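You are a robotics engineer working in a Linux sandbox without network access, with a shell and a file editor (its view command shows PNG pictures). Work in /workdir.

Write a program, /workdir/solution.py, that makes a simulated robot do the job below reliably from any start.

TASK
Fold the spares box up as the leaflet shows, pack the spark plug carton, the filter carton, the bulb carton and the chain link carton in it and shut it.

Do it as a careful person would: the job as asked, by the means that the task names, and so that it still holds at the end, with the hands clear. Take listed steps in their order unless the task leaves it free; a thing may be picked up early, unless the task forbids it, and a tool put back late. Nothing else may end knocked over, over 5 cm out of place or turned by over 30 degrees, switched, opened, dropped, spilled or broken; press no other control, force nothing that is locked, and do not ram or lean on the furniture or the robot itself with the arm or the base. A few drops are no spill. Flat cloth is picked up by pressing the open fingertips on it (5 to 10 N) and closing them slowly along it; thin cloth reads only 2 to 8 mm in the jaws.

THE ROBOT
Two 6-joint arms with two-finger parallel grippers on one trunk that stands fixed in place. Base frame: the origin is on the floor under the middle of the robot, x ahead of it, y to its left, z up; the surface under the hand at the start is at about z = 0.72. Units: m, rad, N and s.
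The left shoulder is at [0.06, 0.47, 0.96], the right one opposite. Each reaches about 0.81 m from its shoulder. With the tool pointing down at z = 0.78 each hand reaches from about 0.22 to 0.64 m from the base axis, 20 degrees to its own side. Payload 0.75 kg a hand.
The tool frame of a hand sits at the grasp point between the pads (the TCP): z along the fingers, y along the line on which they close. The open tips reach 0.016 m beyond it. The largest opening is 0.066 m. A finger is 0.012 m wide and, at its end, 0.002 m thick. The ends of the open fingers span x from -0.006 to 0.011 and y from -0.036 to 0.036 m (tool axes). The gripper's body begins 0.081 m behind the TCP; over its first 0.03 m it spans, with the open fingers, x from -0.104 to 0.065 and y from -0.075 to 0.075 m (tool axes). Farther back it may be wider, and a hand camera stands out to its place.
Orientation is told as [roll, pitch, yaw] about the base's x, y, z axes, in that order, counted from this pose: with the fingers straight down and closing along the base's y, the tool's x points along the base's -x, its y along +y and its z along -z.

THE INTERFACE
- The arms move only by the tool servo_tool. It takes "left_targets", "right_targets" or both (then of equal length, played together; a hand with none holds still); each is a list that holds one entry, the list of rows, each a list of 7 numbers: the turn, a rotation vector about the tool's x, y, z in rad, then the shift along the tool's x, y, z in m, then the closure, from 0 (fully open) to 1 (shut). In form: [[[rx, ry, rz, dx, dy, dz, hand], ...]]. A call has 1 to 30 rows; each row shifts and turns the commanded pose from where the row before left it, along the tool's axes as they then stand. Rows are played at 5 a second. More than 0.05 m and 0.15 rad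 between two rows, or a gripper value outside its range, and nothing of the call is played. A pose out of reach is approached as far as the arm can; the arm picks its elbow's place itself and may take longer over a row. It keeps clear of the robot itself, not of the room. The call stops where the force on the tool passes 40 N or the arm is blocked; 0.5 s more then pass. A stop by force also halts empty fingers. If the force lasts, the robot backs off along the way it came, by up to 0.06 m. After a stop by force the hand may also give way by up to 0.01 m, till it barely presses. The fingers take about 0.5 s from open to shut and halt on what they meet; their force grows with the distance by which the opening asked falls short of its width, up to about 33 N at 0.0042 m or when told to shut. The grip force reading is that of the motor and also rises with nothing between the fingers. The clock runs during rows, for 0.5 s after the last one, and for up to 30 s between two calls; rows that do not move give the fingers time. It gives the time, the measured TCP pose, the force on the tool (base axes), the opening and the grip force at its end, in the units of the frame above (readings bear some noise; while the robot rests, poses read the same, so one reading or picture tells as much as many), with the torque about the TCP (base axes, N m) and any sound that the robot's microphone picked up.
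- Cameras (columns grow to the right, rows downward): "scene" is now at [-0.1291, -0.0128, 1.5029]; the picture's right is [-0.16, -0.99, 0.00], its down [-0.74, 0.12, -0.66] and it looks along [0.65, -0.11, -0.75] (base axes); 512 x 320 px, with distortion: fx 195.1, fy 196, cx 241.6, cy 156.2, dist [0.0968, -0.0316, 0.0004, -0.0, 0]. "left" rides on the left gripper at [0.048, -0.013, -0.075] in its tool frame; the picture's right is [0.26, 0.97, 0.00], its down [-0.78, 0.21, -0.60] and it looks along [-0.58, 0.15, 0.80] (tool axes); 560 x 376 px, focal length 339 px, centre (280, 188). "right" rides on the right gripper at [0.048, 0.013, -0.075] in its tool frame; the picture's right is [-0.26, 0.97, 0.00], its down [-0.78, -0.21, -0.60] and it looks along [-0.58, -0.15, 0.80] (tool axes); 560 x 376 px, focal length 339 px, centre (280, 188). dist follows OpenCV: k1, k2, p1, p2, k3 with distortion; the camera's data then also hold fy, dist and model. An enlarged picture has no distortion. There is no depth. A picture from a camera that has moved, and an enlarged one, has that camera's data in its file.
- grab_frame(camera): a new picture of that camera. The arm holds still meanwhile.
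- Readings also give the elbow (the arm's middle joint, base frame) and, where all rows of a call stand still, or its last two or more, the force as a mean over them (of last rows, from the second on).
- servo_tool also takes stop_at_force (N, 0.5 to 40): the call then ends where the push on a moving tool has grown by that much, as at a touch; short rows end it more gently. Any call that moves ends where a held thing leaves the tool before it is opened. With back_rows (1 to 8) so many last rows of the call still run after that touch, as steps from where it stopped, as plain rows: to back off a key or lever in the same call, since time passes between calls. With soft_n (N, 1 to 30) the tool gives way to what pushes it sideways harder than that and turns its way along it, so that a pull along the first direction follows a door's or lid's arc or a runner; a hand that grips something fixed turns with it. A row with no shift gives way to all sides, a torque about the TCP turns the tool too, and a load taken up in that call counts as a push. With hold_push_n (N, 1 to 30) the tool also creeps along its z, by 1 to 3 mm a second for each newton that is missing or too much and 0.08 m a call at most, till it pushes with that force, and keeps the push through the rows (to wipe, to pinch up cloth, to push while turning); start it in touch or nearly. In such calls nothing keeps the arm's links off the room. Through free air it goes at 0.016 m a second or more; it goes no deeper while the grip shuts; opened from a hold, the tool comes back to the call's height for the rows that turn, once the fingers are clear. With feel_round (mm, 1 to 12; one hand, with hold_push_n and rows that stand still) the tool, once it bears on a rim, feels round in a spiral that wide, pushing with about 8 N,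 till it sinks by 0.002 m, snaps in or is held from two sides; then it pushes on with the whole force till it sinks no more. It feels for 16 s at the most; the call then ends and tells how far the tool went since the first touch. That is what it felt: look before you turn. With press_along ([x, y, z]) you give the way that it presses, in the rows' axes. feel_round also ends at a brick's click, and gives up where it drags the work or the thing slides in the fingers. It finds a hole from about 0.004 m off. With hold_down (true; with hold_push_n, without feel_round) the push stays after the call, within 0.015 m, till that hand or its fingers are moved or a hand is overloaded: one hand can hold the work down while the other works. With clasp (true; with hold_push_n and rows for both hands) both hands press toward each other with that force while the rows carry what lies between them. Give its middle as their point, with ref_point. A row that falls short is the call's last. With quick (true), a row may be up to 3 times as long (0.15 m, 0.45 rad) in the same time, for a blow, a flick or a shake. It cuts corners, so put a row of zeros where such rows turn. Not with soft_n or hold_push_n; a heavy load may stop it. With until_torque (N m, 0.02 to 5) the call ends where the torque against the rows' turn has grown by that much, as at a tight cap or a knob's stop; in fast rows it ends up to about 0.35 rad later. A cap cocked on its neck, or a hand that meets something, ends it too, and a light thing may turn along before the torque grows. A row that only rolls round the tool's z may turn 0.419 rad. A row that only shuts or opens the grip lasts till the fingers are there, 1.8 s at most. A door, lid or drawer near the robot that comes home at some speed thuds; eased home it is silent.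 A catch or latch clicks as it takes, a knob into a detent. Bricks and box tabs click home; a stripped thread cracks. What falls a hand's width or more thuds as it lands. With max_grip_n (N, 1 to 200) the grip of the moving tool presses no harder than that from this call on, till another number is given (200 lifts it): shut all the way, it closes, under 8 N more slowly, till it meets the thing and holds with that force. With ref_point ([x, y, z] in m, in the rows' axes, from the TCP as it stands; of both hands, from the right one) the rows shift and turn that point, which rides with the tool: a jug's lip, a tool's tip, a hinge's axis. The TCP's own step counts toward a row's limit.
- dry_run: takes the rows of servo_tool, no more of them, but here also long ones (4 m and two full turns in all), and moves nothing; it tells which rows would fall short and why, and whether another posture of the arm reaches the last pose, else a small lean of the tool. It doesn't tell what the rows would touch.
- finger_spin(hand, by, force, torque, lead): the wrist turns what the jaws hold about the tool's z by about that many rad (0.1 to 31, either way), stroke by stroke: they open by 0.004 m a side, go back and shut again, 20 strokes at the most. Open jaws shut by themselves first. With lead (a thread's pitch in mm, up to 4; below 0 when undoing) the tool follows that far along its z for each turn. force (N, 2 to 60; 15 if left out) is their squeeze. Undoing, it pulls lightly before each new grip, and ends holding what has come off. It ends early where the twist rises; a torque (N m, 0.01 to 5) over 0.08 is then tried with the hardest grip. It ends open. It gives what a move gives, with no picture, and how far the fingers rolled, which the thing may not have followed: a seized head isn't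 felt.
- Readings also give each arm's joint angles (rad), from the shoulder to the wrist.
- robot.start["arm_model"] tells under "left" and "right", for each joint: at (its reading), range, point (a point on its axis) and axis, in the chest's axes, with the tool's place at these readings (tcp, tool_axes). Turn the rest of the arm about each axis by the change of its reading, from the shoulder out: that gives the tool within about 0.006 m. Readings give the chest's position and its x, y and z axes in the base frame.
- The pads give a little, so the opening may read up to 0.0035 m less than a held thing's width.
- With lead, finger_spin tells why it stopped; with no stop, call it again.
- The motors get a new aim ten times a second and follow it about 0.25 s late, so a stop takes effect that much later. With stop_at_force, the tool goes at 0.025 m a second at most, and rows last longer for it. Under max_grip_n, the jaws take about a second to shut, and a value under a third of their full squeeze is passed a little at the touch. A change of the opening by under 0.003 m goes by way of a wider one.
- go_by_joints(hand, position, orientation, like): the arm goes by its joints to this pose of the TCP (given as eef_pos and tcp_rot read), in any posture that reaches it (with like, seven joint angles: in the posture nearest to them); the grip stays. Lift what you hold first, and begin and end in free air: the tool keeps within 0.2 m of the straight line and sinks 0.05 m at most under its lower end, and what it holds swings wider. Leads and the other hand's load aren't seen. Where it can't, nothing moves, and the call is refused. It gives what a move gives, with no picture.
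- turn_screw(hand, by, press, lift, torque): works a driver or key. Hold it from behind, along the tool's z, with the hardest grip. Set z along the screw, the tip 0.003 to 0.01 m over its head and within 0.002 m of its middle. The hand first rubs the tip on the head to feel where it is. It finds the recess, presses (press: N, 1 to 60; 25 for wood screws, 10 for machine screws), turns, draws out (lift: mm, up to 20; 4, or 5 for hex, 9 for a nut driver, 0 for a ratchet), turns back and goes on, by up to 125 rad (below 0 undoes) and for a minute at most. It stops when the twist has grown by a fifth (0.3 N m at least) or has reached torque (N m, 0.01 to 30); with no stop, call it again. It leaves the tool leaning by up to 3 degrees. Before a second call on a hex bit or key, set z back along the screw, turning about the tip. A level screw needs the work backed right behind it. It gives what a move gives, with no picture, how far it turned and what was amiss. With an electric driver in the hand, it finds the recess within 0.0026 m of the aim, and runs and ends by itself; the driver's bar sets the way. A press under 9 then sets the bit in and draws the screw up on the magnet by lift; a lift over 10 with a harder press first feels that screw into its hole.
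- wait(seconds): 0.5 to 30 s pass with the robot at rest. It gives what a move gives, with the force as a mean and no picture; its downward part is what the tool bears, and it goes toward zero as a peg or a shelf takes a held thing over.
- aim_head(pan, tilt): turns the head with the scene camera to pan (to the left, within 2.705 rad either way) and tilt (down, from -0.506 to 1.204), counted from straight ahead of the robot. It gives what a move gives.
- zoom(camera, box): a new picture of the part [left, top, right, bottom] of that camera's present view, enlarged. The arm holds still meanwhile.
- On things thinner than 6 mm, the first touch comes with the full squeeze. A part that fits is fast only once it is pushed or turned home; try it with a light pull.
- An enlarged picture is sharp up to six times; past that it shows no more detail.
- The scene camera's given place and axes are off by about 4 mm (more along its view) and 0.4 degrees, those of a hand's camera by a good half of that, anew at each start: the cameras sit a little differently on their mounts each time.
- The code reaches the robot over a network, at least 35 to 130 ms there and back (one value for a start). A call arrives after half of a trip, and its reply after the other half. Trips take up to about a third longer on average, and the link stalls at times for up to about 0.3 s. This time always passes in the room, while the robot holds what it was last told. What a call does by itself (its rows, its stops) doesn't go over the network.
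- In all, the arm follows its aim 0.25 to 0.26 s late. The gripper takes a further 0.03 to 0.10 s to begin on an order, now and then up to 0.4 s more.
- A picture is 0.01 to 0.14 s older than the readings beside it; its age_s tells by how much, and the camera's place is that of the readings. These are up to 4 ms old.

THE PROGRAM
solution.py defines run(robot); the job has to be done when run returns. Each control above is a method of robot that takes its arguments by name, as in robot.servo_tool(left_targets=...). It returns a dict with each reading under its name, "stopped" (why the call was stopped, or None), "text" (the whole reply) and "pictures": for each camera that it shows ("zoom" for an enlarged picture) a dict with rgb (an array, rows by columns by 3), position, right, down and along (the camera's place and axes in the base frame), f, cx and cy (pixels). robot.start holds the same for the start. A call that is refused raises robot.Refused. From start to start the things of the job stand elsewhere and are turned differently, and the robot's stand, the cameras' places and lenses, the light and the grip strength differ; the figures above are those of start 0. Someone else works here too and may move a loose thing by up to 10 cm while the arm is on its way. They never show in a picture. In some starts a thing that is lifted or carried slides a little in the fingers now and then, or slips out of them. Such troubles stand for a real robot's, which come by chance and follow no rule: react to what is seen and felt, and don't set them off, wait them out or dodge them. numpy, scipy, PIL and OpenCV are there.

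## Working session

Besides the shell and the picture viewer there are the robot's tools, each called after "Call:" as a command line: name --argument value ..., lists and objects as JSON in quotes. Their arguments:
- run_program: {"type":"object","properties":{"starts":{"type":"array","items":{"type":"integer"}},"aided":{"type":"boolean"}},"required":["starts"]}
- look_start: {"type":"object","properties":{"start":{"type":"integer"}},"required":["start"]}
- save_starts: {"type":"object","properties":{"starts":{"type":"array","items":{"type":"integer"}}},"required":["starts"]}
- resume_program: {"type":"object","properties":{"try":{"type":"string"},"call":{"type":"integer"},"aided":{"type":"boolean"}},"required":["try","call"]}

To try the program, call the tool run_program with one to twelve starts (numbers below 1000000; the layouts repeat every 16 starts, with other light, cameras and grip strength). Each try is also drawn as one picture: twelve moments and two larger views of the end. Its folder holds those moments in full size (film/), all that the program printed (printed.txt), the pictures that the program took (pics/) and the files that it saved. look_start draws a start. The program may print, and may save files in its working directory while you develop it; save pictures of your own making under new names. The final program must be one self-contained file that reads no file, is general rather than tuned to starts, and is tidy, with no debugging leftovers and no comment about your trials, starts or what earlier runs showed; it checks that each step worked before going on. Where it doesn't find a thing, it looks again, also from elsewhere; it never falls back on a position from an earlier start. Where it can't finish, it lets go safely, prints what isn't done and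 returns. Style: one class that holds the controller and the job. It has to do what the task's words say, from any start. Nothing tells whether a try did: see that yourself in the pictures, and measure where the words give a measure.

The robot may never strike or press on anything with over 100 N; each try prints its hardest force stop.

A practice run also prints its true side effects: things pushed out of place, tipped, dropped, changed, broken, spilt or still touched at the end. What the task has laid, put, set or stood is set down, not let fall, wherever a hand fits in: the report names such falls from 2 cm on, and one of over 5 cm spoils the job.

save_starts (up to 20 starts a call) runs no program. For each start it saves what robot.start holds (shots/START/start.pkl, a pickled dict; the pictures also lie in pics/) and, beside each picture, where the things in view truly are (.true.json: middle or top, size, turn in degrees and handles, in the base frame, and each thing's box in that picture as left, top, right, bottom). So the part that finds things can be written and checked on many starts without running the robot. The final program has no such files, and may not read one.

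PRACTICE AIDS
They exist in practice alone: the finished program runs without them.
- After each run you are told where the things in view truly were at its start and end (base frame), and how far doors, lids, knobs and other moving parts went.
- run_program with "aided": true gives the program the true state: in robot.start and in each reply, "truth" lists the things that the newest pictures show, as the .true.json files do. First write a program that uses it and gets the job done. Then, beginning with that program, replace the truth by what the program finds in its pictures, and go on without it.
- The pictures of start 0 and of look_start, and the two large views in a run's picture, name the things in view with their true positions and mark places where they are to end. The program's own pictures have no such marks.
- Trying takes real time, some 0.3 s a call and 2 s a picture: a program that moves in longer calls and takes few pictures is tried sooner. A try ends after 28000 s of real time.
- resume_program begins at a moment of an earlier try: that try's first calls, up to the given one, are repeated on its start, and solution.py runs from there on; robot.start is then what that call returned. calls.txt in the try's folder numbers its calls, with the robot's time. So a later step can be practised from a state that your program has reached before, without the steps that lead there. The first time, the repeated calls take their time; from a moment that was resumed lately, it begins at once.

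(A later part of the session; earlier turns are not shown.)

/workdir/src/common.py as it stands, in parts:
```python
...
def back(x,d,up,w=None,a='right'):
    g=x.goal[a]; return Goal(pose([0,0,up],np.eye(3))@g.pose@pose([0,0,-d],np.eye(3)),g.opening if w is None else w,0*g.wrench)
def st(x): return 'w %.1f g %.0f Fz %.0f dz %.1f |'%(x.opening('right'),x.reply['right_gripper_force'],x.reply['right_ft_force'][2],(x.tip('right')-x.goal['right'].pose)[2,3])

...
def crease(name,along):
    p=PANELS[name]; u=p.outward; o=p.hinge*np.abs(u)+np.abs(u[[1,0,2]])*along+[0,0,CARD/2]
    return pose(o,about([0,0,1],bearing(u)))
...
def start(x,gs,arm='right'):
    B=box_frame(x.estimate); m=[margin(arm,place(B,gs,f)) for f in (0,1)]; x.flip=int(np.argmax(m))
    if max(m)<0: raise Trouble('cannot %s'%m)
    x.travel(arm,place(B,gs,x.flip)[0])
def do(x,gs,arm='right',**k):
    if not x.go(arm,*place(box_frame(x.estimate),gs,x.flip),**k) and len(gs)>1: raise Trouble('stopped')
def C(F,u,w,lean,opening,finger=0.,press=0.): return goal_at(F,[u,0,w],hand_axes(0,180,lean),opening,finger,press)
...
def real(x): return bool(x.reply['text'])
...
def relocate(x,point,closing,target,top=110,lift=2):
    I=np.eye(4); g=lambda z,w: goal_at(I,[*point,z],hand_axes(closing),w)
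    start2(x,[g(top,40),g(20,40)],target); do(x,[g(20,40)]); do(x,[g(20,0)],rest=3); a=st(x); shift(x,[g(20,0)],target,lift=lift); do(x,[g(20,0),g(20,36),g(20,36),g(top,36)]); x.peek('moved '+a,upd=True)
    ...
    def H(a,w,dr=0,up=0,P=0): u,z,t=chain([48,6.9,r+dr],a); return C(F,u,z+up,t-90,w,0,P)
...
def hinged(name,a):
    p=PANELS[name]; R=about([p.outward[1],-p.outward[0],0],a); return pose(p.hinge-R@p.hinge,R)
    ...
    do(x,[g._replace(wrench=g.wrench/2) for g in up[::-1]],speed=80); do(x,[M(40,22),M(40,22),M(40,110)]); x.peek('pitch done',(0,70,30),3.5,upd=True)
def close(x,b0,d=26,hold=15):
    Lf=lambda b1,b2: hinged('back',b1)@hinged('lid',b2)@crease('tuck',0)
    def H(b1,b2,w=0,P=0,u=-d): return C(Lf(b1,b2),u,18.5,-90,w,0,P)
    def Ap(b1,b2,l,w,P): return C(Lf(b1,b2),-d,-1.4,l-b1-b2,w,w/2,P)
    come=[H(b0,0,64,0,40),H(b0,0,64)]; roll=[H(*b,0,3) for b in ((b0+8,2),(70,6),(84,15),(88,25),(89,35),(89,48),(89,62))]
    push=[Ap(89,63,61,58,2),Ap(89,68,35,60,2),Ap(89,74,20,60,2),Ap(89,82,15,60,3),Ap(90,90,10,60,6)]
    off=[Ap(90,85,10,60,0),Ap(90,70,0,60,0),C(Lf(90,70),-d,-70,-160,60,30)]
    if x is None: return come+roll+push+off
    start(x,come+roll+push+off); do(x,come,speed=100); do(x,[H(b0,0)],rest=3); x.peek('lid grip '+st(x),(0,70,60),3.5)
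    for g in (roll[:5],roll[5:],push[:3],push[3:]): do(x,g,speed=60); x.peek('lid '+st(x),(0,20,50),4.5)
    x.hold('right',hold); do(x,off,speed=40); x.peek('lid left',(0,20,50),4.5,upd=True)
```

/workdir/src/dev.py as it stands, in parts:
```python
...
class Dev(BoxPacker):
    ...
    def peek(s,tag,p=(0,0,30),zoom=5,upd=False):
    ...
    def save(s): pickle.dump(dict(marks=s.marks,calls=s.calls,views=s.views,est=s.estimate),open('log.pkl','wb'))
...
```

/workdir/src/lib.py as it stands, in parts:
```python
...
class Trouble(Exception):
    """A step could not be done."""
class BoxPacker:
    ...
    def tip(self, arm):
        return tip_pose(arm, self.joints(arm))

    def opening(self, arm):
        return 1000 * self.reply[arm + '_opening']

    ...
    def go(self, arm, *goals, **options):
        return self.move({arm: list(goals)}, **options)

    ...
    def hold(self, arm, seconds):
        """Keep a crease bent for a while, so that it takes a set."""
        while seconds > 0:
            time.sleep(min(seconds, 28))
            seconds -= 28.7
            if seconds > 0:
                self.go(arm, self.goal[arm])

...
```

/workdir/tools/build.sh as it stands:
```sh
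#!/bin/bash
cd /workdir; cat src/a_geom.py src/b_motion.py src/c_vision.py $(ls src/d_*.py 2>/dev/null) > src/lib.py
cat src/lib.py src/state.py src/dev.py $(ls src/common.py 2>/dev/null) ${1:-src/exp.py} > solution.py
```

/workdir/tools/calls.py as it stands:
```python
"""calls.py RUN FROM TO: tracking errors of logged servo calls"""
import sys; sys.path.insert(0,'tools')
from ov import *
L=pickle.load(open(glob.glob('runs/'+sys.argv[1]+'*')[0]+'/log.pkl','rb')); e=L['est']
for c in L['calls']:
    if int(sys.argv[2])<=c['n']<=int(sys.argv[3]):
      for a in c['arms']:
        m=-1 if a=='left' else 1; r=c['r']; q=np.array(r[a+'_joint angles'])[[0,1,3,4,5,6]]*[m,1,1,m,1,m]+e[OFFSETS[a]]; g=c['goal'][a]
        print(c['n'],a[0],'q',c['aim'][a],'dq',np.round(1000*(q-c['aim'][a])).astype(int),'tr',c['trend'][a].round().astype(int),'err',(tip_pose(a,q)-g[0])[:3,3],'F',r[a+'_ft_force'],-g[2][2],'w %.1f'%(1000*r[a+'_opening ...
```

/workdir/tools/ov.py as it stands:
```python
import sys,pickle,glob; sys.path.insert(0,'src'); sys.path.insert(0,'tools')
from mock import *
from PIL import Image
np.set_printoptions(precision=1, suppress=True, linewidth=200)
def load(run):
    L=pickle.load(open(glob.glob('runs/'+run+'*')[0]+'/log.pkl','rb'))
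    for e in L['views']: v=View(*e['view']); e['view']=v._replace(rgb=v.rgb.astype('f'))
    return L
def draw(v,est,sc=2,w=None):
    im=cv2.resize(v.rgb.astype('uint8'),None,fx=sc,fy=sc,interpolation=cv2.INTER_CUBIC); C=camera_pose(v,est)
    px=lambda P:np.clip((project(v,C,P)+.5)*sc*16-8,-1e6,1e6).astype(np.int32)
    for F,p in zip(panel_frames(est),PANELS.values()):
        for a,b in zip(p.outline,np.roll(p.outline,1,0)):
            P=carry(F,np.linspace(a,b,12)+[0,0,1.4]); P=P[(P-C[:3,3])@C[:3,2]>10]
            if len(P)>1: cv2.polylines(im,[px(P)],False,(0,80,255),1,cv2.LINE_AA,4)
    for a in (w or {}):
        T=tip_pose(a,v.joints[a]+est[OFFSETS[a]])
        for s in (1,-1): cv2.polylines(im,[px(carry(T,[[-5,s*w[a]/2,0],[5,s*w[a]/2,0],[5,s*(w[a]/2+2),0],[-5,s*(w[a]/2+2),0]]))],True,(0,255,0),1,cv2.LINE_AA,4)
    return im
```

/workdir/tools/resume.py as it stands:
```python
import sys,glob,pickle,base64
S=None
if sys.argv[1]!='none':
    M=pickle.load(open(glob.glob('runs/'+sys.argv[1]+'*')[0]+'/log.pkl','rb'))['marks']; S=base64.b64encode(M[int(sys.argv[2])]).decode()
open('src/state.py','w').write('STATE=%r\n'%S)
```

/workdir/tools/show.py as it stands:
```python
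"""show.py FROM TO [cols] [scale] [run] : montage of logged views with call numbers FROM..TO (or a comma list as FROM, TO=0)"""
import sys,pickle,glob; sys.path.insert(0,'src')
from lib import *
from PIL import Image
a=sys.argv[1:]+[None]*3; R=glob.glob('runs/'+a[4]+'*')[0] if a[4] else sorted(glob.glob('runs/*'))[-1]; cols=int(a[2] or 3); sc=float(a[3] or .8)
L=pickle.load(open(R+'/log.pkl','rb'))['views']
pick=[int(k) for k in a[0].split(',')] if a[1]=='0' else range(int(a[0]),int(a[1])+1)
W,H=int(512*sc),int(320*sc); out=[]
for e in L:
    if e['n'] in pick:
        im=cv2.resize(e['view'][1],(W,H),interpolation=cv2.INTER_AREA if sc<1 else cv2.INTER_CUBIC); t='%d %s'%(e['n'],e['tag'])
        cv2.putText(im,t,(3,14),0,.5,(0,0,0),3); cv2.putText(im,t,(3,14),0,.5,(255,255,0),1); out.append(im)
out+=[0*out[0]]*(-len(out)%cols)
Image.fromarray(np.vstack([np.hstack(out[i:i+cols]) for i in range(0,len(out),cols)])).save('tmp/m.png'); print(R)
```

```bash
cd /workdir
python3 - <<'E'
s=open('/workdir/src/common.py').read()
s=s.replace("def close(x,b0,d=26,hold=15):","def close(x,b0,c0,d=26,hold=15):").replace("come=[H(b0,0,64,0,40),H(b0,0,64)]; roll=[H(*b,0,3) for b in ((b0+8,2),(70,6),","come=[H(b0,c0,64,0,110),H(b0,c0,64)]; roll=[H(*b,0,3) for b in ((b0+8,c0),(70,10),")
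s=s.replace("do(x,[H(b0,0)],rest=3); x.peek('lid grip '+st(x),(0,70,60),3.5)","do(x,[H(b0,c0)],rest=3); x.peek('lid grip '+st(x),(0,70,60),3.5)\n    if real(x) and x.opening('right')<30: raise Trouble('grip')")
open('/workdir/src/common.py','w').write(s)
E
cat > src/exp.py <<'E'
def experiment(x):
    x.go('right',back(x,0,100)); close(x,37,7)
E
python3 tools/resume.py 036 228; tools/build.sh; python3 tools/mock.py 15
```

```text
t 36.5 []
left [-0.24, -0.23, 1.98, -0.0, 1.4, -0.24] [-0.24, -0.23, 1.98, -0.0, 1.4, -0.24]
right [-0.04, 0.26, 1.06, -0.78, 0.97, -0.92] [1.32, 1.04, 1.81, 0.7, 1.82, 0.74]
```

Call:
resume_program --try "036_start15" --call 228 --aided true

```text
start 15: the program ran to its end; ended at 708 s after 15 calls; force stops 0; side effects: kit box on the floor; picture: runs/037_start15/film.png
truly, at the start (base frame, m): spares box middle [0.487, -0.185, 0.721], turned 144.0 degrees; spark plug carton middle [0.494, 0.061, 0.731], turned -153.0 degrees; spares box inside top [0.486, -0.187, 0.723], turned 144.0 degrees; filter carton middle [0.563, 0.143, 0.731], turned 45.0 degrees; bulb carton middle [0.716, 0.28, 0.73], turned 124.0 degrees; chain link carton middle [0.64, 0.278, 0.729], turned 122.0 degrees; spares box right side middle [0.398, -0.12, 0.721], turned to 0.0 degrees (shut 90.0, open 0.0); spares box right back ear middle [0.342, -0.197, 0.721], turned to 0.0 degrees (shut 90.0, open 0.0); spares box right front ear middle [0.456, -0.042, 0.721], turned to -0.0 degrees (shut 90.0, open 0.0); spares box right lid wing middle [0.294, -0.279, 0.721], turned to 0.0 degrees (shut 90.0, open 0.0); spares box back wall middle [0.43, -0.263, 0.721], turned to -0.0 degrees (shut 90.0, open 0.0); spares box front wall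 middle [0.544, -0.108, 0.721], turned to -0.0 degrees (shut 90.0, open 0.0); spares box wall top middle [0.56, -0.086, 0.721], turned to -0.0 degrees (shut 90.0, open 0.0); spares box lid middle [0.376, -0.335, 0.721], turned to -0.0 degrees (shut 90.0, open 0.0); spares box inner wall middle [0.576, -0.065, 0.721], turned to -0.0 degrees (shut 90.0, open 0.0); spares box left side middle [0.576, -0.251, 0.721], turned to 0.0 degrees (shut 90.0, open 0.0)
truly, at the end (base frame, m): spares box middle [0.66, -0.567, 0.089], turned 34.0 degrees; spark plug carton middle [0.494, 0.061, 0.731], turned -153.0 degrees; spares box inside top [0.658, -0.566, 0.089], turned 34.0 degrees; filter carton middle [0.563, 0.143, 0.731], turned 45.0 degrees; bulb carton middle [0.716, 0.28, 0.73], turned 124.0 degrees; chain link carton middle [0.64, 0.278, 0.729], turned 122.0 degrees
truly, parts that move: spares box right side turns from 90 (shut) to 0 (open) degrees: 0 at the start, 0 to 88.8 on the way, 88.6 at the end; spares box right back ear turns from 90 (shut) to 0 (open) degrees: 0 at the start, 0 to 89 on the way, 78.9 at the end; spares box right front ear turns from 90 (shut) to 0 (open) degrees: -0 at the start, -0 to 89.6 on the way, 89.6 at the end; spares box right lid wing turns from 90 (shut) to 0 (open) degrees: 0 at the start, 0 to 87.3 on the way, 84 at the end; spares box back wall turns from 90 (shut) to 0 (open) degrees: -0 at the start, -0 to 83.1 on the way, 12.4 at the end; spares box front wall turns from 90 (shut) to 0 (open) degrees: -0 at the start, -0 to 89.5 on the way, 89.5 at the end; spares box wall top turns from 90 (shut) to 0 (open) degrees: -0 at the start, -0 to 80.1 on the way, 78 at the end; spares box lid turns from 90 (shut) to 0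 (open) degrees: -0 at the start, -2 to 101.3 on the way, 89.5 at the end
# 233 lid grip w 35.0 g 33 Fz 1 dz -1.8 | moved [ -0.9 -13.6   0. ] tilt 5 bw=32 lbe=85 llw=87 ls=89 l=-2 lf=113 rbe=83 rlw=87 rs=89 wt=78
# 235 lid w 34.3 g 31 Fz 8 dz 2.9 | moved [   2.5 -140.3    0. ] tilt 1 bw=50 iw=101 lbe=86 llw=87 ls=89 l=24 lf=155 rbe=86 rlw=87 rs=89 wt=78
# 237 lid w 34.3 g 31 Fz 19 dz 15.7 | moved [   7.  -142.8    1. ] tilt 0 lbe=89 llw=85 ls=89 l=101 lf=155 rbe=88 rlw=84 rs=89 wt=78
# 239 lid w 60.0 g 0 Fz -3 dz -4.2 | moved [   5.7 -144.3    1. ] tilt 7 bw=26 iw=101 lbe=85 llw=86 ls=89 l=73 lf=104 rbe=81 rlw=84 rs=89 wt=78
# 241 lid w 60.0 g 1 Fz 1 dz 0.5 | moved [   4.4 -153.7    7. ] tilt 6 bw=12 iw=101 lbe=85 llw=86 ls=89 l=90 lf=104 rbe=79 rlw=84 rs=89 wt=78
   SOUND ['heard: thud, thud']
# 243 lid left moved [   1.6 -314.3   -8. ] tilt 70
```

```bash
cd /workdir && python3 tools/show.py 229 243 3 0.9
```

```text
runs/037_start15
```

View /workdir/tmp/m.png

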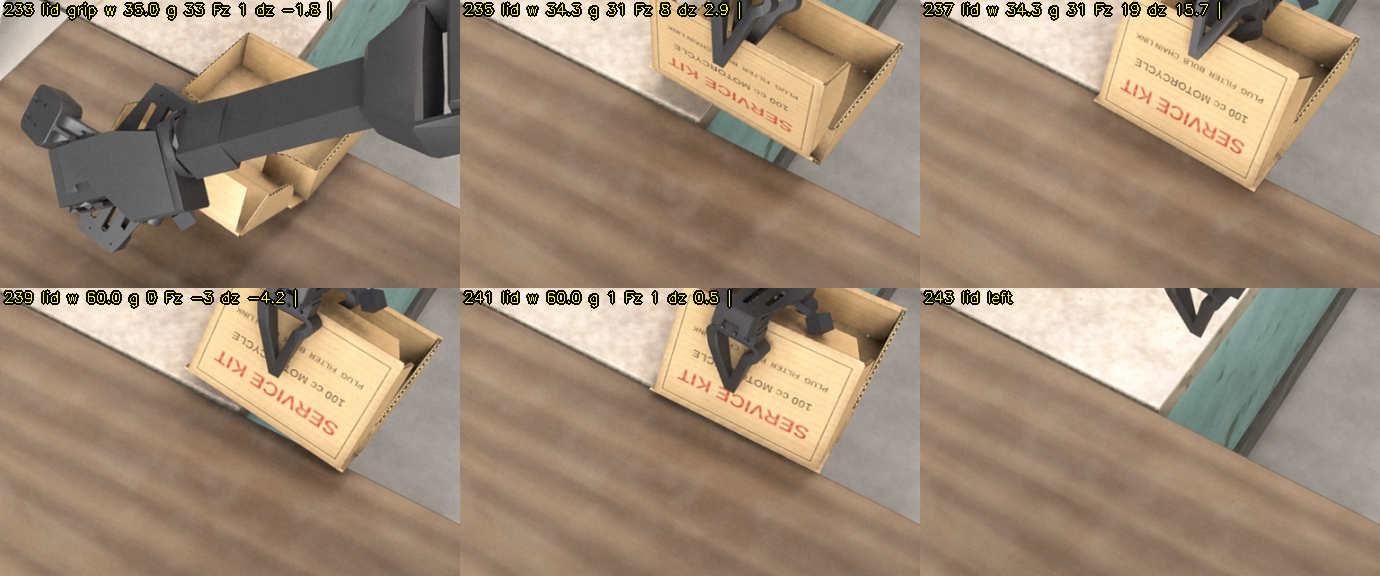

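```bash
cd /workdir; python3 tools/maps.py
```

```text
0 0.234; 1 0.175; 2 0.176; 3 0.171; 4 0.216; 5 0.173; 6 0.181; 7 0.172; 8 0.184; 9 0.182; 10 0.18; 11 0.273; 12 0.178; 13 0.181; 14 0.179; 15 0.273; 
```

View /workdir/tmp/m.png

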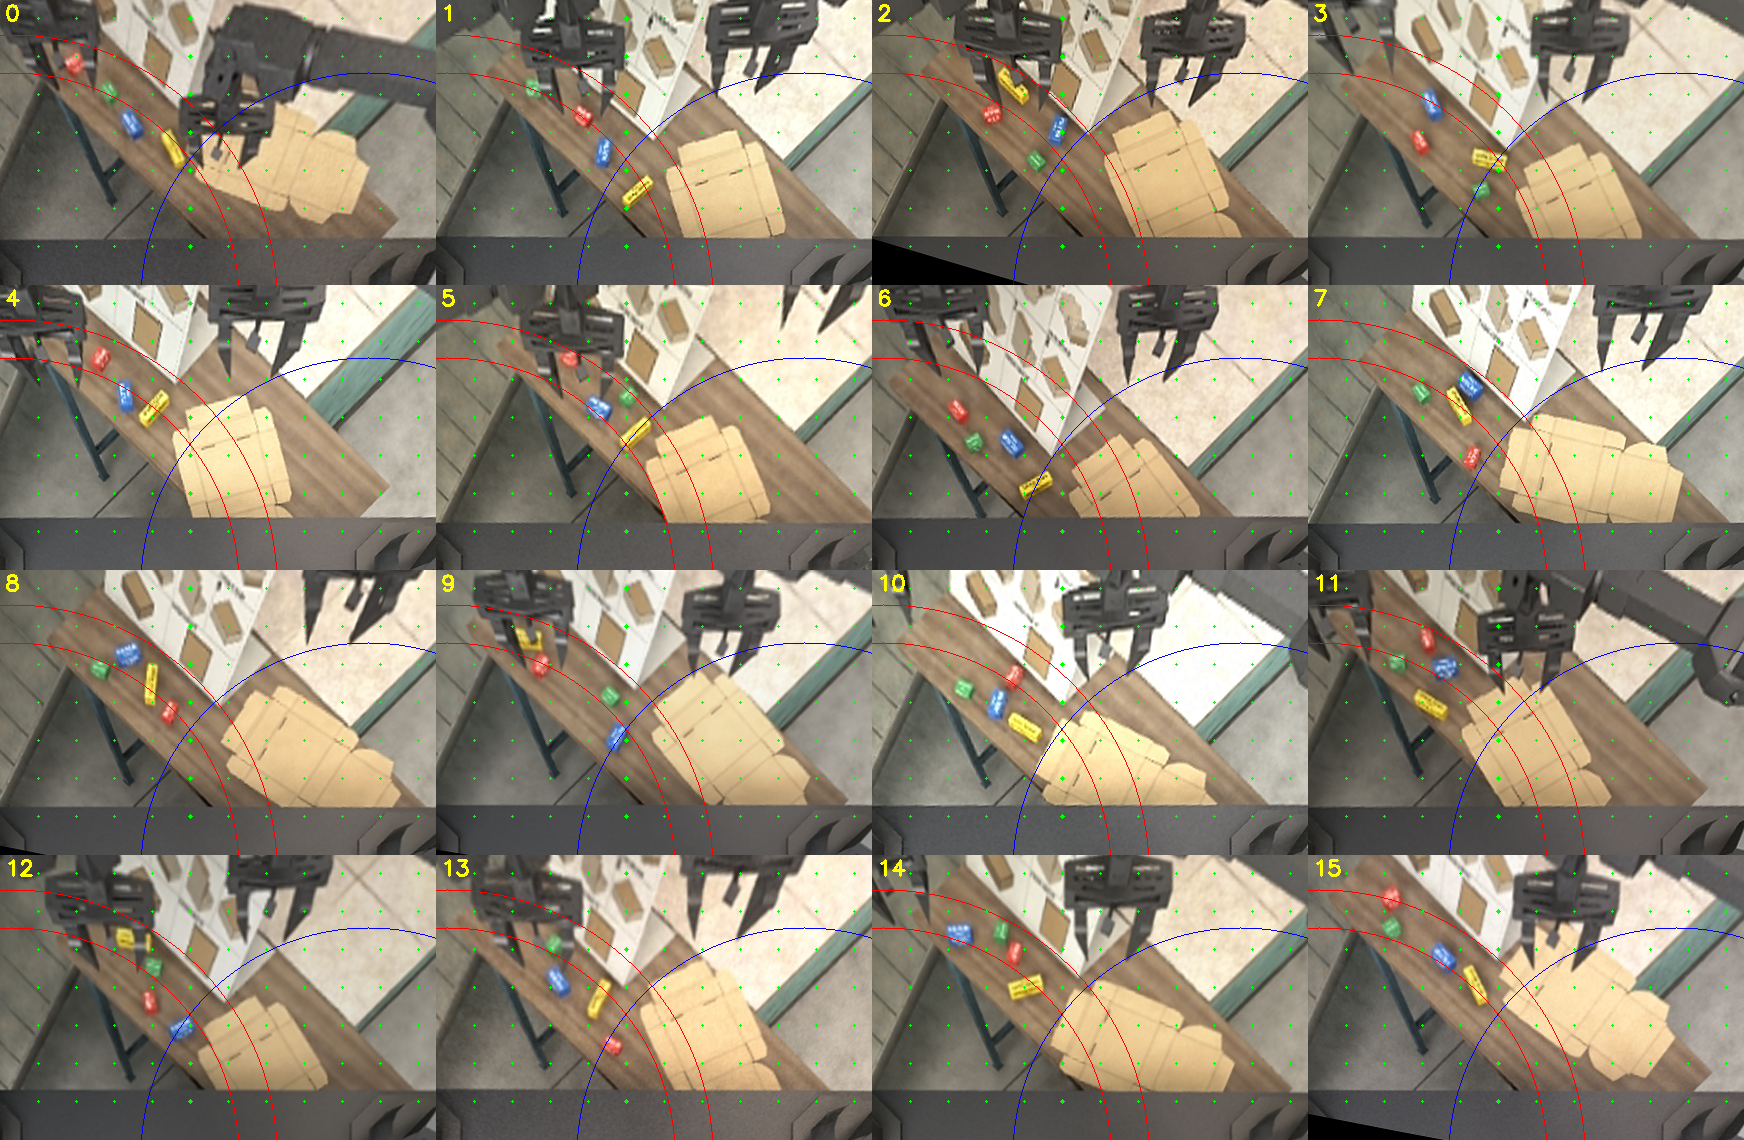

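```bash
cd /workdir && python3 - <<'E'
s=open('/workdir/src/common.py').read()
s=s[:s.index('def close(')]+'''def close(x,b0,c0,s=1,d=48,hold=15):
    Lf=lambda b1,b2: hinged('back',b1)@hinged('lid',b2)@crease('tuck',81*s)
    def H(b1,b2,w=0,P=0,u=-d): return C(Lf(b1,b2),u,19,-90,w,0,P)
    def Ap(b1,b2,l,w,P): return C(Lf(b1,b2),-d,-1.4,l-b1-b2,w,w/2,P)
    come=[H(b0,c0,66,0,110),H(b0,c0,66)]; roll=[H(*b,0,2) for b in ((b0+8,c0),(70,10),(84,15),(88,25),(89,35),(89,51))]
    push=[Ap(89,51,50,44,1),Ap(89,52,44,54,1),Ap(89,54,30,62,1),Ap(89,58,15,62,1),Ap(89,66,0,62,1),Ap(89,78,0,50,2),Ap(90,90,0,30,6)]
    off=[Ap(90,85,0,30,0),Ap(90,70,0,30,0),C(Lf(90,70),-d,-70,-160,30,15)]
    if x is None: return come+roll+push+off
    start(x,come+roll+push+off); do(x,come,speed=100); do(x,[H(b0,c0)],rest=3); x.peek('lid grip '+st(x),(0,70,60),3.5)
    for g in (roll[:2],roll[2:],push[:4],push[4:]):
        if real(x) and x.opening('right')<37: raise Trouble('grip')
        do(x,g,speed=60); x.peek('lid '+st(x),(0,20,50),4.5)
    x.hold('right',hold); do(x,off,speed=40); x.peek('lid left',(0,20,50),4.5,upd=True)
'''
open('/workdir/src/common.py','w').write(s)
E
cat > src/exp.py <<'E'
def experiment(x):
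    relocate(x,[0,-68],90,[410,-270,40]); x.go('right',back(x,0,100)); close(x,37,7,-1)
E
python3 tools/resume.py 036 228; tools/build.sh; python3 tools/mock.py 15
```

```text
# 234 moved w 2.0 g 0 Fz 0 dz 4.0 | moved [  3.5 -72.2  -0.1] tilt 0 bw=37 fw=90 iw=101 lbe=85 lfe=90 llw=87 ls=89 l=7 lf=104 rbe=84 rfe=90 rlw=87 rs=89 wt=78

  File "solution.py", line 641, in run
  File "solution.py", line 817, in experiment
  File "solution.py", line 811, in close
  File "solution.py", line 686, in start
<run_path>.Trouble: cannot [np.float64(-22.19481708484659), np.float64(-22.19481708484659)]

t 8.200000000000001 []
left [-0.24, -0.23, 1.98, -0.0, 1.4, -0.24] [-0.24, -0.23, 1.98, -0.0, 1.4, -0.24]
right [0.22, 0.24, 1.59, -0.04, 0.75, -0.53] [0.37, 0.66, 1.79, -0.0, 1.27, -0.38]
```

```bash
cd /workdir && cat > src/exp.py <<'E'
def experiment(x):
    relocate(x,[0,-68],90,[400,-290,38]); x.go('right',back(x,0,100)); close(x,37,7,1)
E
tools/build.sh; python3 tools/mock.py 15
```

```text
t 42.6 []
left [-0.24, -0.23, 1.98, -0.0, 1.4, -0.24] [-0.24, -0.23, 1.98, -0.0, 1.4, -0.24]
right [0.19, 0.18, 0.5, -0.75, 0.7, -0.77] [1.33, 1.0, 1.88, 0.72, 2.06, 0.65]
```

Call:
resume_program --try "036_start15" --call 228 --aided true

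```text
start 15: the program ran to its end; ended at 715 s after 21 calls; force stops 0; side effects: kit box lid is still touched; picture: runs/038_start15/film.png
truly, at the start (base frame, m): spares box middle [0.487, -0.185, 0.721], turned 144.0 degrees; spark plug carton middle [0.494, 0.061, 0.731], turned -153.0 degrees; spares box inside top [0.486, -0.187, 0.723], turned 144.0 degrees; filter carton middle [0.563, 0.143, 0.731], turned 45.0 degrees; bulb carton middle [0.716, 0.28, 0.73], turned 124.0 degrees; chain link carton middle [0.64, 0.278, 0.729], turned 122.0 degrees; spares box right side middle [0.398, -0.12, 0.721], turned to 0.0 degrees (shut 90.0, open 0.0); spares box right back ear middle [0.342, -0.197, 0.721], turned to 0.0 degrees (shut 90.0, open 0.0); spares box right front ear middle [0.456, -0.042, 0.721], turned to -0.0 degrees (shut 90.0, open 0.0); spares box right lid wing middle [0.294, -0.279, 0.721], turned to 0.0 degrees (shut 90.0, open 0.0); spares box back wall middle [0.43, -0.263, 0.721], turned to -0.0 degrees (shut 90.0, open 0.0); spares box front wall middle [0.544, -0.108, 0.721], turned to -0.0 degrees (shut 90.0, open 0.0); spares box wall top middle [0.56, -0.086, 0.721], turned to -0.0 degrees (shut 90.0, open 0.0); spares box lid middle [0.376, -0.335, 0.721], turned to -0.0 degrees (shut 90.0, open 0.0); spares box inner wall middle [0.576, -0.065, 0.721], turned to -0.0 degrees (shut 90.0, open 0.0); spares box left side middle [0.576, -0.251, 0.721], turned to 0.0 degrees (shut 90.0, open 0.0)
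truly, at the end (base frame, m): spares box middle [0.415, -0.309, 0.721], turned 36.0 degrees; spark plug carton middle [0.494, 0.061, 0.731], turned -153.0 degrees; filter carton middle [0.563, 0.143, 0.731], turned 45.0 degrees; bulb carton middle [0.716, 0.28, 0.73], turned 124.0 degrees; chain link carton middle [0.64, 0.278, 0.729], turned 122.0 degrees; spares box right lid wing middle [0.462, -0.234, 0.811], turned to 88.3 degrees (shut 90.0, open 0.0); spares box lid flap middle [0.417, -0.311, 0.858], turned to 104.0 degrees (shut 90.0, open 0.0); spares box lid middle [0.386, -0.269, 0.82], turned to 58.2 degrees (shut 90.0, open 0.0); spares box right side middle [0.486, -0.258, 0.746], turned to 88.7 degrees (shut 90.0, open 0.0); spares box right front ear middle [0.502, -0.331, 0.746], turned to 89.6 degrees (shut 90.0, open 0.0); spares box wall top middle [0.456, -0.365, 0.77], turned to 78.7 degrees (shut 90.0, open 0.0); spares box back wall middle [0.368, -0.244, 0.744], turned to 68.3 degrees (shut 90.0, open 0.0); spares box inner wall middle [0.453, -0.362, 0.747], turned to 100.3 degrees (shut 90.0, open 0.0); spares box front wall middle [0.458, -0.367, 0.746], turned to 89.5 degrees (shut 90.0, open 0.0); spares box left lid wing middle [0.329, -0.331, 0.811], turned to 87.5 degrees (shut 90.0, open 0.0); spares box left back ear middle [0.326, -0.289, 0.746], turned to 88.0 degrees (shut 90.0, open 0.0)
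truly, parts that move: spares box right side turns from 90 (shut) to 0 (open) degrees: 0 at the start, 0 to 88.8 on the way, 88.7 at the end; spares box right back ear turns from 90 (shut) to 0 (open) degrees: 0 at the start, 0 to 90 on the way, 87.7 at the end; spares box right front ear turns from 90 (shut) to 0 (open) degrees: -0 at the start, -0 to 89.6 on the way, 89.6 at the end; spares box right lid wing turns from 90 (shut) to 0 (open) degrees: 0 at the start, 0 to 91.2 on the way, 88.3 at the end; spares box back wall turns from 90 (shut) to 0 (open) degrees: -0 at the start, -0 to 90.5 on the way, 68.3 at the end; spares box front wall turns from 90 (shut) to 0 (open) degrees: -0 at the start, -0 to 89.7 on the way, 89.5 at the end; spares box wall top turns from 90 (shut) to 0 (open) degrees: -0 at the start, -0 to 78.8 on the way, 78.7 at the end; spares box lid turns from 90 (shut) to 0 (open) degrees: -0 at the start, -0 to 81.8 on the way, 58.2 at the end
# 234 moved w 8.4 g 33 Fz 3 dz -1.9 | moved [ 0.2 -1.5 -0.1] tilt 0 bw=37 fw=90 iw=100 lbe=85 lfe=90 ls=89 rbe=84 rfe=90 rs=89 wt=79
# 239 lid grip w 40.1 g 34 Fz -1 dz -2.6 | moved [ 1.9 -4.   1. ] tilt 2 bw=36 lbe=85 llw=87 ls=89 l=7 lf=103 rbe=84 rfe=90 rlw=90 rs=89
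# 241 lid w 40.1 g 33 Fz -1 dz -3.6 | moved [  4.5 -13.7   4. ] tilt 1 bw=65 lbe=88 llw=87 l=14 lf=103 rbe=88 rfe=90 rlw=91 rs=89 wt=79
# 243 lid w 40.1 g 33 Fz 2 dz -1.2 | moved [ 0.3 -7.8  3. ] tilt 0 bw=90 fw=90 iw=100 lfe=90 l=49 lf=103 rbe=90 rlw=89 rs=89 wt=79
# 245 lid w 61.9 g 1 Fz -1 dz -1.0 | moved [ 1.2 -9.8  2. ] tilt 0 bw=90 fw=90 iw=100 lfe=90 l=54 lf=103 rbe=90 rlw=88 rs=89 wt=79
# 247 lid w 56.4 g 33 Fz 32 dz 27.4 | moved [  9. -21.   0.] tilt 17 bw=86 fw=90 iw=100 llw=88 l=82 lf=134 rbe=89 rlw=91 rs=89 wt=79
   STOP stopped in row 13 (right hand): the held thing left the tool; the commanded pose is now the measured one
# 249 lid left moved [  1.  -19.8  -2. ] tilt 0 bw=68 fw=90 iw=100 llw=88 l=58 lf=104 rbe=88 rlw=88 rs=89 wt=79
```

```bash
cd /workdir && python3 tools/show.py 243 249 2 1.1
```

```text
runs/038_start15
```

View /workdir/tmp/m.png

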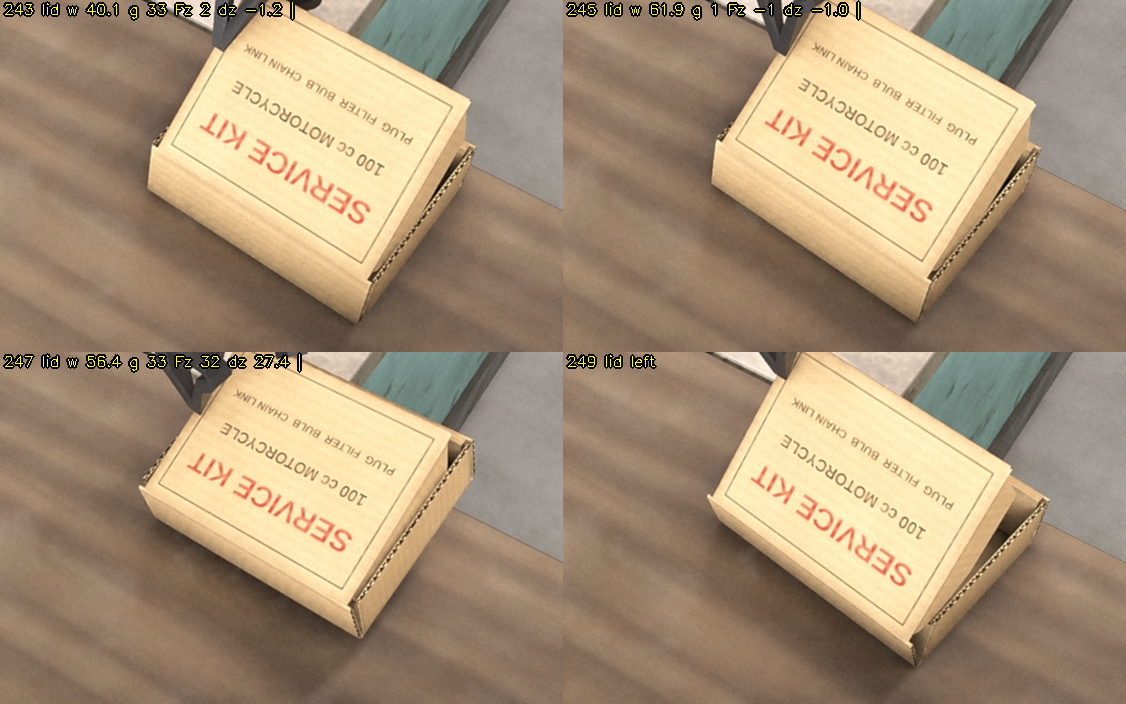

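```bash
cd /workdir
cat > src/exp.py <<'E'
def experiment(x):
    Lf=lambda b1,b2: hinged('back',b1)@hinged('lid',b2)@crease('tuck',81)
    def Ap(b1,b2,l,w,P): return C(Lf(b1,b2),-48,-1.4,l-b1-b2,w,w/2,P)
    def go(n,*g): do(x,list(g),speed=50,rest=2); x.peek(n+' '+st(x),(0,-10,50),5)
    go('a',Ap(89,66,0,66,1),Ap(89,80,-5,66,2)); go('b',Ap(90,90,-10,66,2)); go('c',Ap(90,93,-10,66,10)); x.hold('right',20)
    go('d',Ap(90,86,-10,66,0)); go('e',Ap(90,76,-10,66,0)); go('f',Ap(90,62,-10,66,0))
E
python3 tools/resume.py 038 245; tools/build.sh; python3 tools/mock.py 15
```

```text
t 28.6 []
left [-0.24, -0.23, 1.98, -0.0, 1.4, -0.24] [-0.24, -0.23, 1.98, -0.0, 1.4, -0.24]
right [0.34, 0.53, 1.45, -0.26, 0.91, -0.44] [0.53, 0.65, 1.57, 0.27, 1.15, -0.07]
```

Call:
resume_program --try "038_start15" --call 245 --aided true

```text
start 15: the program ran to its end; ended at 725 s after 12 calls; force stops 1, the hardest at 54 N; side effects: kit box lid is still touched; picture: runs/039_start15/film.png
truly, at the start (base frame, m): spares box middle [0.487, -0.185, 0.721], turned 144.0 degrees; spark plug carton middle [0.494, 0.061, 0.731], turned -153.0 degrees; spares box inside top [0.486, -0.187, 0.723], turned 144.0 degrees; filter carton middle [0.563, 0.143, 0.731], turned 45.0 degrees; bulb carton middle [0.716, 0.28, 0.73], turned 124.0 degrees; chain link carton middle [0.64, 0.278, 0.729], turned 122.0 degrees; spares box right side middle [0.398, -0.12, 0.721], turned to 0.0 degrees (shut 90.0, open 0.0); spares box right back ear middle [0.342, -0.197, 0.721], turned to 0.0 degrees (shut 90.0, open 0.0); spares box right front ear middle [0.456, -0.042, 0.721], turned to -0.0 degrees (shut 90.0, open 0.0); spares box right lid wing middle [0.294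, -0.279, 0.721], turned to 0.0 degrees (shut 90.0, open 0.0); spares box back wall middle [0.43, -0.263, 0.721], turned to -0.0 degrees (shut 90.0, open 0.0); spares box front wall middle [0.544, -0.108, 0.721], turned to -0.0 degrees (shut 90.0, open 0.0); spares box wall top middle [0.56, -0.086, 0.721], turned to -0.0 degrees (shut 90.0, open 0.0); spares box lid middle [0.376, -0.335, 0.721], turned to -0.0 degrees (shut 90.0, open 0.0); spares box inner wall middle [0.576, -0.065, 0.721], turned to -0.0 degrees (shut 90.0, open 0.0); spares box left side middle [0.576, -0.251, 0.721], turned to 0.0 degrees (shut 90.0, open 0.0)
truly, at the end (base frame, m): spares box middle [0.427, -0.375, 0.721], turned 14.0 degrees; spark plug carton middle [0.494, 0.061, 0.731], turned -153.0 degrees; filter carton middle [0.563, 0.143, 0.731], turned 45.0 degrees; bulb carton middle [0.716, 0.28, 0.73], turned 124.0 degrees; chain link carton middle [0.64, 0.278, 0.729], turned 122.0 degrees; spares box lid middle [0.402, -0.269, 0.827], turned to 25.5 degrees (shut 90.0, open 0.0); spares box lid flap middle [0.404, -0.278, 0.891], turned to 103.9 degrees (shut 90.0, open 0.0); spares box right side middle [0.512, -0.354, 0.746], turned to 88.7 degrees (shut 90.0, open 0.0); spares box back wall middle [0.407, -0.292, 0.741], turned to 55.7 degrees (shut 90.0, open 0.0); spares box left lid wing middle [0.325, -0.306, 0.833], turned to 87.1 degrees (shut 90.0, open 0.0); spares box left back ear middle [0.353, -0.321, 0.746], turned to 86.9 degrees (shut 90.0, open 0.0); spares box wall top middle [0.443, -0.442, 0.77], turned to 78.7 degrees (shut 90.0, open 0.0); spares box inner wall middle [0.442, -0.438, 0.747], turned to 100.3 degrees (shut 90.0, open 0.0); spares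 box front wall middle [0.444, -0.445, 0.746], turned to 89.5 degrees (shut 90.0, open 0.0); spares box left side middle [0.343, -0.395, 0.746], turned to 89.3 degrees (shut 90.0, open 0.0)
truly, parts that move: spares box right side turns from 90 (shut) to 0 (open) degrees: 0 at the start, 0 to 88.8 on the way, 88.7 at the end; spares box right back ear turns from 90 (shut) to 0 (open) degrees: 0 at the start, 0 to 90.1 on the way, 86.6 at the end; spares box right front ear turns from 90 (shut) to 0 (open) degrees: -0 at the start, -0 to -0 on the way, -0 at the end; spares box right lid wing turns from 90 (shut) to 0 (open) degrees: 0 at the start, 0 to 113.9 on the way, 88.1 at the end; spares box back wall turns from 90 (shut) to 0 (open) degrees: -0 at the start, -0 to 90.6 on the way, 55.7 at the end; spares box front wall turns from 90 (shut) to 0 (open) degrees: -0 at the start, -0 to 89.7 on the way, 89.5 at the end; spares box wall top turns from 90 (shut) to 0 (open) degrees: -0 at the start, -0 to 78.8 on the way, 78.7 at the end; spares box lid turns from 90 (shut) to 0 (open) degrees: -0 at the start, -0 to 53.5 on the way, 25.5 at the end
# 247 a w 66.0 g 4 Fz 36 dz 26.0 | moved [  4.8 -32.9  -3. ] tilt 3 bw=90 fw=90 iw=100 llw=87 l=36 lf=103 rbe=90 rlw=91 rs=89 wt=79
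   STOP stopped in row 2 (right hand): the force on the tool passed its limit at 54 N (the readings are from after the stop); the commanded pose is now the measured one
# 249 b w 66.0 g 4 Fz 2 dz 0.0 | moved [  4.8 -32.9  -3. ] tilt 3 bw=89 fw=90 iw=100 llw=87 l=36 lf=105 rbe=90 rlw=92 rs=89 wt=79
# 251 c w 66.0 g 5 Fz 34 dz 46.4 | moved [  9.3 -35.2  -3. ] tilt 16 bw=91 fw=90 iw=100 llw=87 l=35 lf=121 rbe=90 rlw=110 rs=89 wt=79
# 253 d w 66.2 g 5 Fz 11 dz 32.1 | moved [ -9.6 -43.2  -3. ] tilt 26 bw=90 fw=90 iw=100 llw=87 l=36 lf=122 rbe=90 rlw=114 rs=89 wt=79
# 255 e w 66.0 g 4 Fz 2 dz 17.5 | moved [-21.3 -46.8  -3. ] tilt 28 bw=89 fw=90 iw=100 llw=87 l=36 lf=122 rbe=90 rlw=114 rs=89 wt=79
# 257 f w 64.8 g 0 Fz -3 dz 9.9 | moved [-30.1 -79.3 -24. ] tilt 0 bw=56 iw=100 lbe=87 llw=87 l=26 lf=104 rbe=87 rlw=88 rs=89 wt=79
```

```bash
cd /workdir && python3 - <<'E'
import sys; sys.path.insert(0,'tools')
from ov import *
a=[e for e in load('038')['views'] if e['n']==245][0]; b=[e for e in load('039')['views'] if e['n']==247][0]
Image.fromarray(np.hstack([e['view'].rgb.astype('uint8') for e in (a,b)])).save('tmp/m.png')
E
python3 tools/calls.py 038 242 246;  python3 tools/calls.py 039 242 248
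```

```text
242 r q [ 0.2  0.9  1.3  0.7  1.5 -0.7] dq [ 2  0  0 -5 -4 -7] tr [-1  1 -1  1  1 -1] err [-0.1 -0.2 -1.2] F [-8.9, -1.0, 2.0] 2.0 w 40.1
244 r q [ 0.3  0.6  1.5  0.3  1.2 -0.4] dq [ 2  5 -3  8 -1 -8] tr [ 1 -1  1 -1 -1  1] err [-0.   2.8 -1. ] F [8.1, 4.2, -1.2] 1.0 w 61.9
246 r q [ 0.5  0.7  1.5 -0.   0.9 -0.2] dq [  9 -47 -20  31   3   1] tr [ 1  1  1 -1 -1  1] err [ 9.3 15.3 27.4] F [-0.2, 1.2, 31.8] 6.0 w 56.4
246 r q [ 0.5  0.6  1.5 -0.1  1.  -0.1] dq [ 21 -49 -13  38  20 -28] tr [ 1  1  1 -1 -1  1] err [-0.4 18.7 26. ] F [-3.5, 0.6, 36.1] 2.0 w 66.0
248 r q [ 0.5  0.6  1.6 -0.2  0.9 -0. ] dq [  -3  -74  -35  135   64 -113] tr [ 1  1  1 -1 -1  1] err [-1.6 22.9 40.9] F [-1.3, 0.2, 2.1] 2.0 w 66.0
```

View /workdir/tmp/m.png

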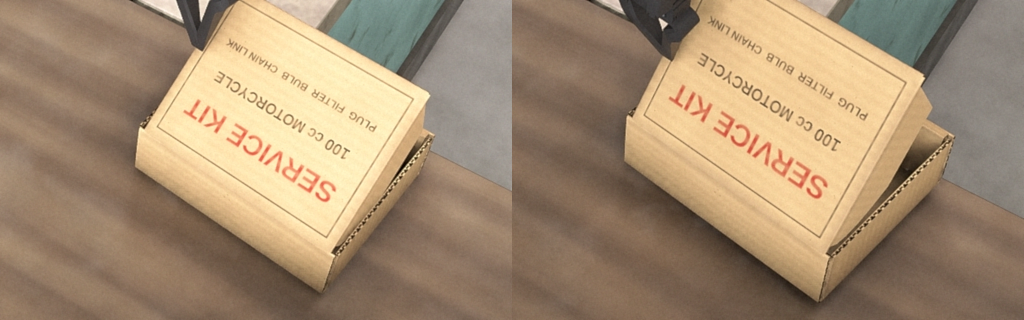

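```bash
cd /workdir && python3 - <<'E'
s=open('/workdir/src/common.py').read()
s=s[:s.index('def close(')]+'''def close(x,b0,c0,s=1,d=35,hold=20):
    Lf=lambda b1,b2: hinged('back',b1)@hinged('lid',b2)@crease('tuck',80*s)
    def H(b1,b2,w=0,P=0,u=-d): return C(Lf(b1,b2),u,19,-90,w,0,P)
    def Ap(b1,b2,l,w,P): return C(Lf(b1,b2),-d,-1.4,l-b1-b2,w,w/2,P)
    come=[H(b0,c0,66,0,90),H(b0,c0,66)]; roll=[H(*b,0,2) for b in ((b0+8,c0),(66,14),(80,20),(87,27),(90,35),(90,51))]
    push=[Ap(90,51,51,44,1),Ap(90,52,46,54,1),Ap(90,55,32,66,1),Ap(90,62,18,66,1),Ap(90,72,5,66,1),Ap(90,80,0,66,1),Ap(90,91,-6,66,6)]
    off=[Ap(90,85,-6,66,0),Ap(90,75,-6,66,0),Ap(90,62,-6,66,0)]
    if x is None: return come+roll+push+off
    start(x,come+roll+push+off); do(x,come,speed=100); do(x,[H(b0,c0)],rest=3); x.peek('lid grip '+st(x),(0,70,60),3.5)
    for g in (roll,push[:3],push[3:5],push[5:]):
        if real(x) and (x.opening('right')<37 or (x.tip('right')-x.goal['right'].pose)[2,3]>8): raise Trouble('grip')
        do(x,g,speed=60); x.peek('lid '+st(x),(0,0,80),4.5)
    x.hold('right',hold)
    for g in off: do(x,[g],speed=40,rest=4); x.peek('lid left',(0,0,80),4.5)
'''
open('/workdir/src/common.py','w').write(s)
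E
cat > src/exp.py <<'E'
def experiment(x):
    x.go('right',back(x,0,100)); close(x,37,7,1)
E
python3 tools/resume.py 038 234; tools/build.sh; python3 tools/mock.py 15
```

```text
t 42.3 []
left [-0.24, -0.23, 1.98, -0.0, 1.4, -0.24] [-0.24, -0.23, 1.98, -0.0, 1.4, -0.24]
right [0.16, 0.18, 0.7, -0.73, 0.92, -0.77] [1.31, 0.92, 1.83, 0.72, 1.96, 0.64]
```

Call:
resume_program --try "038_start15" --call 234 --aided true

```text
start 15: the program ran to its end; ended at 722 s after 19 calls; force stops 0; side effects: kit box lid is still touched; picture: runs/040_start15/film.png
truly, at the start (base frame, m): spares box middle [0.487, -0.185, 0.721], turned 144.0 degrees; spark plug carton middle [0.494, 0.061, 0.731], turned -153.0 degrees; spares box inside top [0.486, -0.187, 0.723], turned 144.0 degrees; filter carton middle [0.563, 0.143, 0.731], turned 45.0 degrees; bulb carton middle [0.716, 0.28, 0.73], turned 124.0 degrees; chain link carton middle [0.64, 0.278, 0.729], turned 122.0 degrees; spares box right side middle [0.398, -0.12, 0.721], turned to 0.0 degrees (shut 90.0, open 0.0); spares box right back ear middle [0.342, -0.197, 0.721], turned to 0.0 degrees (shut 90.0, open 0.0); spares box right front ear middle [0.456, -0.042, 0.721], turned to -0.0 degrees (shut 90.0, open 0.0); spares box right lid wing middle [0.294, -0.279, 0.721], turned to 0.0 degrees (shut 90.0, open 0.0); spares box back wall middle [0.43, -0.263, 0.721], turned to -0.0 degrees (shut 90.0, open 0.0); spares box front wall middle [0.544, -0.108, 0.721], turned to -0.0 degrees (shut 90.0, open 0.0); spares box wall top middle [0.56, -0.086, 0.721], turned to -0.0 degrees (shut 90.0, open 0.0); spares box lid middle [0.376, -0.335, 0.721], turned to -0.0 degrees (shut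 90.0, open 0.0); spares box inner wall middle [0.576, -0.065, 0.721], turned to -0.0 degrees (shut 90.0, open 0.0); spares box left side middle [0.576, -0.251, 0.721], turned to 0.0 degrees (shut 90.0, open 0.0)
truly, at the end (base frame, m): spares box middle [0.408, -0.302, 0.721], turned 37.0 degrees; spark plug carton middle [0.494, 0.061, 0.731], turned -153.0 degrees; filter carton middle [0.563, 0.143, 0.731], turned 45.0 degrees; bulb carton middle [0.716, 0.28, 0.73], turned 124.0 degrees; chain link carton middle [0.64, 0.278, 0.729], turned 122.0 degrees; spares box right lid wing middle [0.47, -0.247, 0.786], turned to 88.0 degrees (shut 90.0, open 0.0); spares box lid flap middle [0.435, -0.339, 0.812], turned to 103.1 degrees (shut 90.0, open 0.0); spares box right side middle [0.477, -0.25, 0.746], turned to 89.5 degrees (shut 90.0, open 0.0); spares box lid middle [0.397, -0.288, 0.8], turned to 68.4 degrees (shut 90.0, open 0.0); spares box wall top middle [0.449, -0.357, 0.77], turned to 78.7 degrees (shut 90.0, open 0.0); spares box inner wall middle [0.447, -0.354, 0.747], turned to 100.3 degrees (shut 90.0, open 0.0); spares box front wall middle [0.451, -0.36, 0.746], turned to 89.5 degrees (shut 90.0, open 0.0); spares box back wall middle [0.363, -0.243, 0.746], turned to 83.9 degrees (shut 90.0, open 0.0); spares box left lid wing middle [0.338, -0.347, 0.786], turned to 87.6 degrees (shut 90.0, open 0.0); spares box left side middle [0.338, -0.354, 0.746], turned to 89.6 degrees (shut 90.0, open 0.0); spares box left back ear middle [0.319, -0.283, 0.746], turned to 89.2 degrees (shut 90.0, open 0.0)
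truly, parts that move: spares box right side turns from 90 (shut) to 0 (open) degrees: 0 at the start, 0 to 89.6 on the way, 89.5 at the end; spares box right back ear turns from 90 (shut) to 0 (open) degrees: 0 at the start, 0 to 90 on the way, 89.2 at the end; spares box right front ear turns from 90 (shut) to 0 (open) degrees: -0 at the start, -0 to 89.6 on the way, 89.6 at the end; spares box right lid wing turns from 90 (shut) to 0 (open) degrees: 0 at the start, 0 to 89.4 on the way, 88 at the end; spares box back wall turns from 90 (shut) to 0 (open) degrees: -0 at the start, -0 to 90.5 on the way, 83.9 at the end; spares box front wall turns from 90 (shut) to 0 (open) degrees: -0 at the start, -0 to 89.7 on the way, 89.5 at the end; spares box wall top turns from 90 (shut) to 0 (open) degrees: -0 at the start, -0 to 78.8 on the way, 78.7 at the end; spares box lid turns from 90 (shut) to 0 (open) degrees: -0 at the start, -0 to 92.4 on the way, 68.4 at the end
# 239 lid grip w 40.1 g 33 Fz 0 dz -1.9 | moved [ 2.4 -1.8  1. ] tilt 1 bw=37 lbe=85 llw=87 ls=89 l=7 lf=103 rbe=84 rfe=90 rlw=89 rs=89
# 241 lid w 40.1 g 33 Fz 4 dz -1.8 | moved [-0.7 -5.8  2. ] tilt 0 bw=90 fw=90 iw=100 lfe=90 l=51 lf=103 rbe=90 rlw=88 rs=89 wt=79
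# 243 lid w 65.8 g 1 Fz -1 dz -0.4 | moved [ 0.3 -7.8  1. ] tilt 0 bw=90 fw=90 iw=100 lfe=90 l=52 lf=103 rbe=90 rlw=88 rs=89 wt=79
# 245 lid w 65.8 g 0 Fz -2 dz -1.7 | moved [ 0.3 -7.8  1. ] tilt 0 bw=90 fw=90 iw=100 lfe=90 l=71 lf=103 rbe=90 rlw=88 rs=89 wt=79
# 247 lid w 65.5 g 0 Fz 5 dz -2.7 | moved [-0.4 -8.6  0. ] tilt 0 bw=90 fw=90 iw=100 lfe=90 l=92 lf=103 rbe=90 rlw=88 rs=89 wt=79
# 249 lid left moved [-0.4 -8.6  0. ] tilt 0 bw=88 fw=90 iw=100 llw=88 l=88 lf=103 rbe=90 rlw=88 rs=90 wt=79
# 251 lid left moved [-1.  -9.4 -1. ] tilt 0 bw=86 fw=90 iw=100 llw=88 l=79 lf=103 rbe=89 rlw=88 rs=90 wt=79
# 253 lid left moved [ -0.2 -10.   -1. ] tilt 0 bw=84 fw=90 iw=100 llw=88 l=68 lf=103 rbe=89 rlw=88 rs=90 wt=79
```

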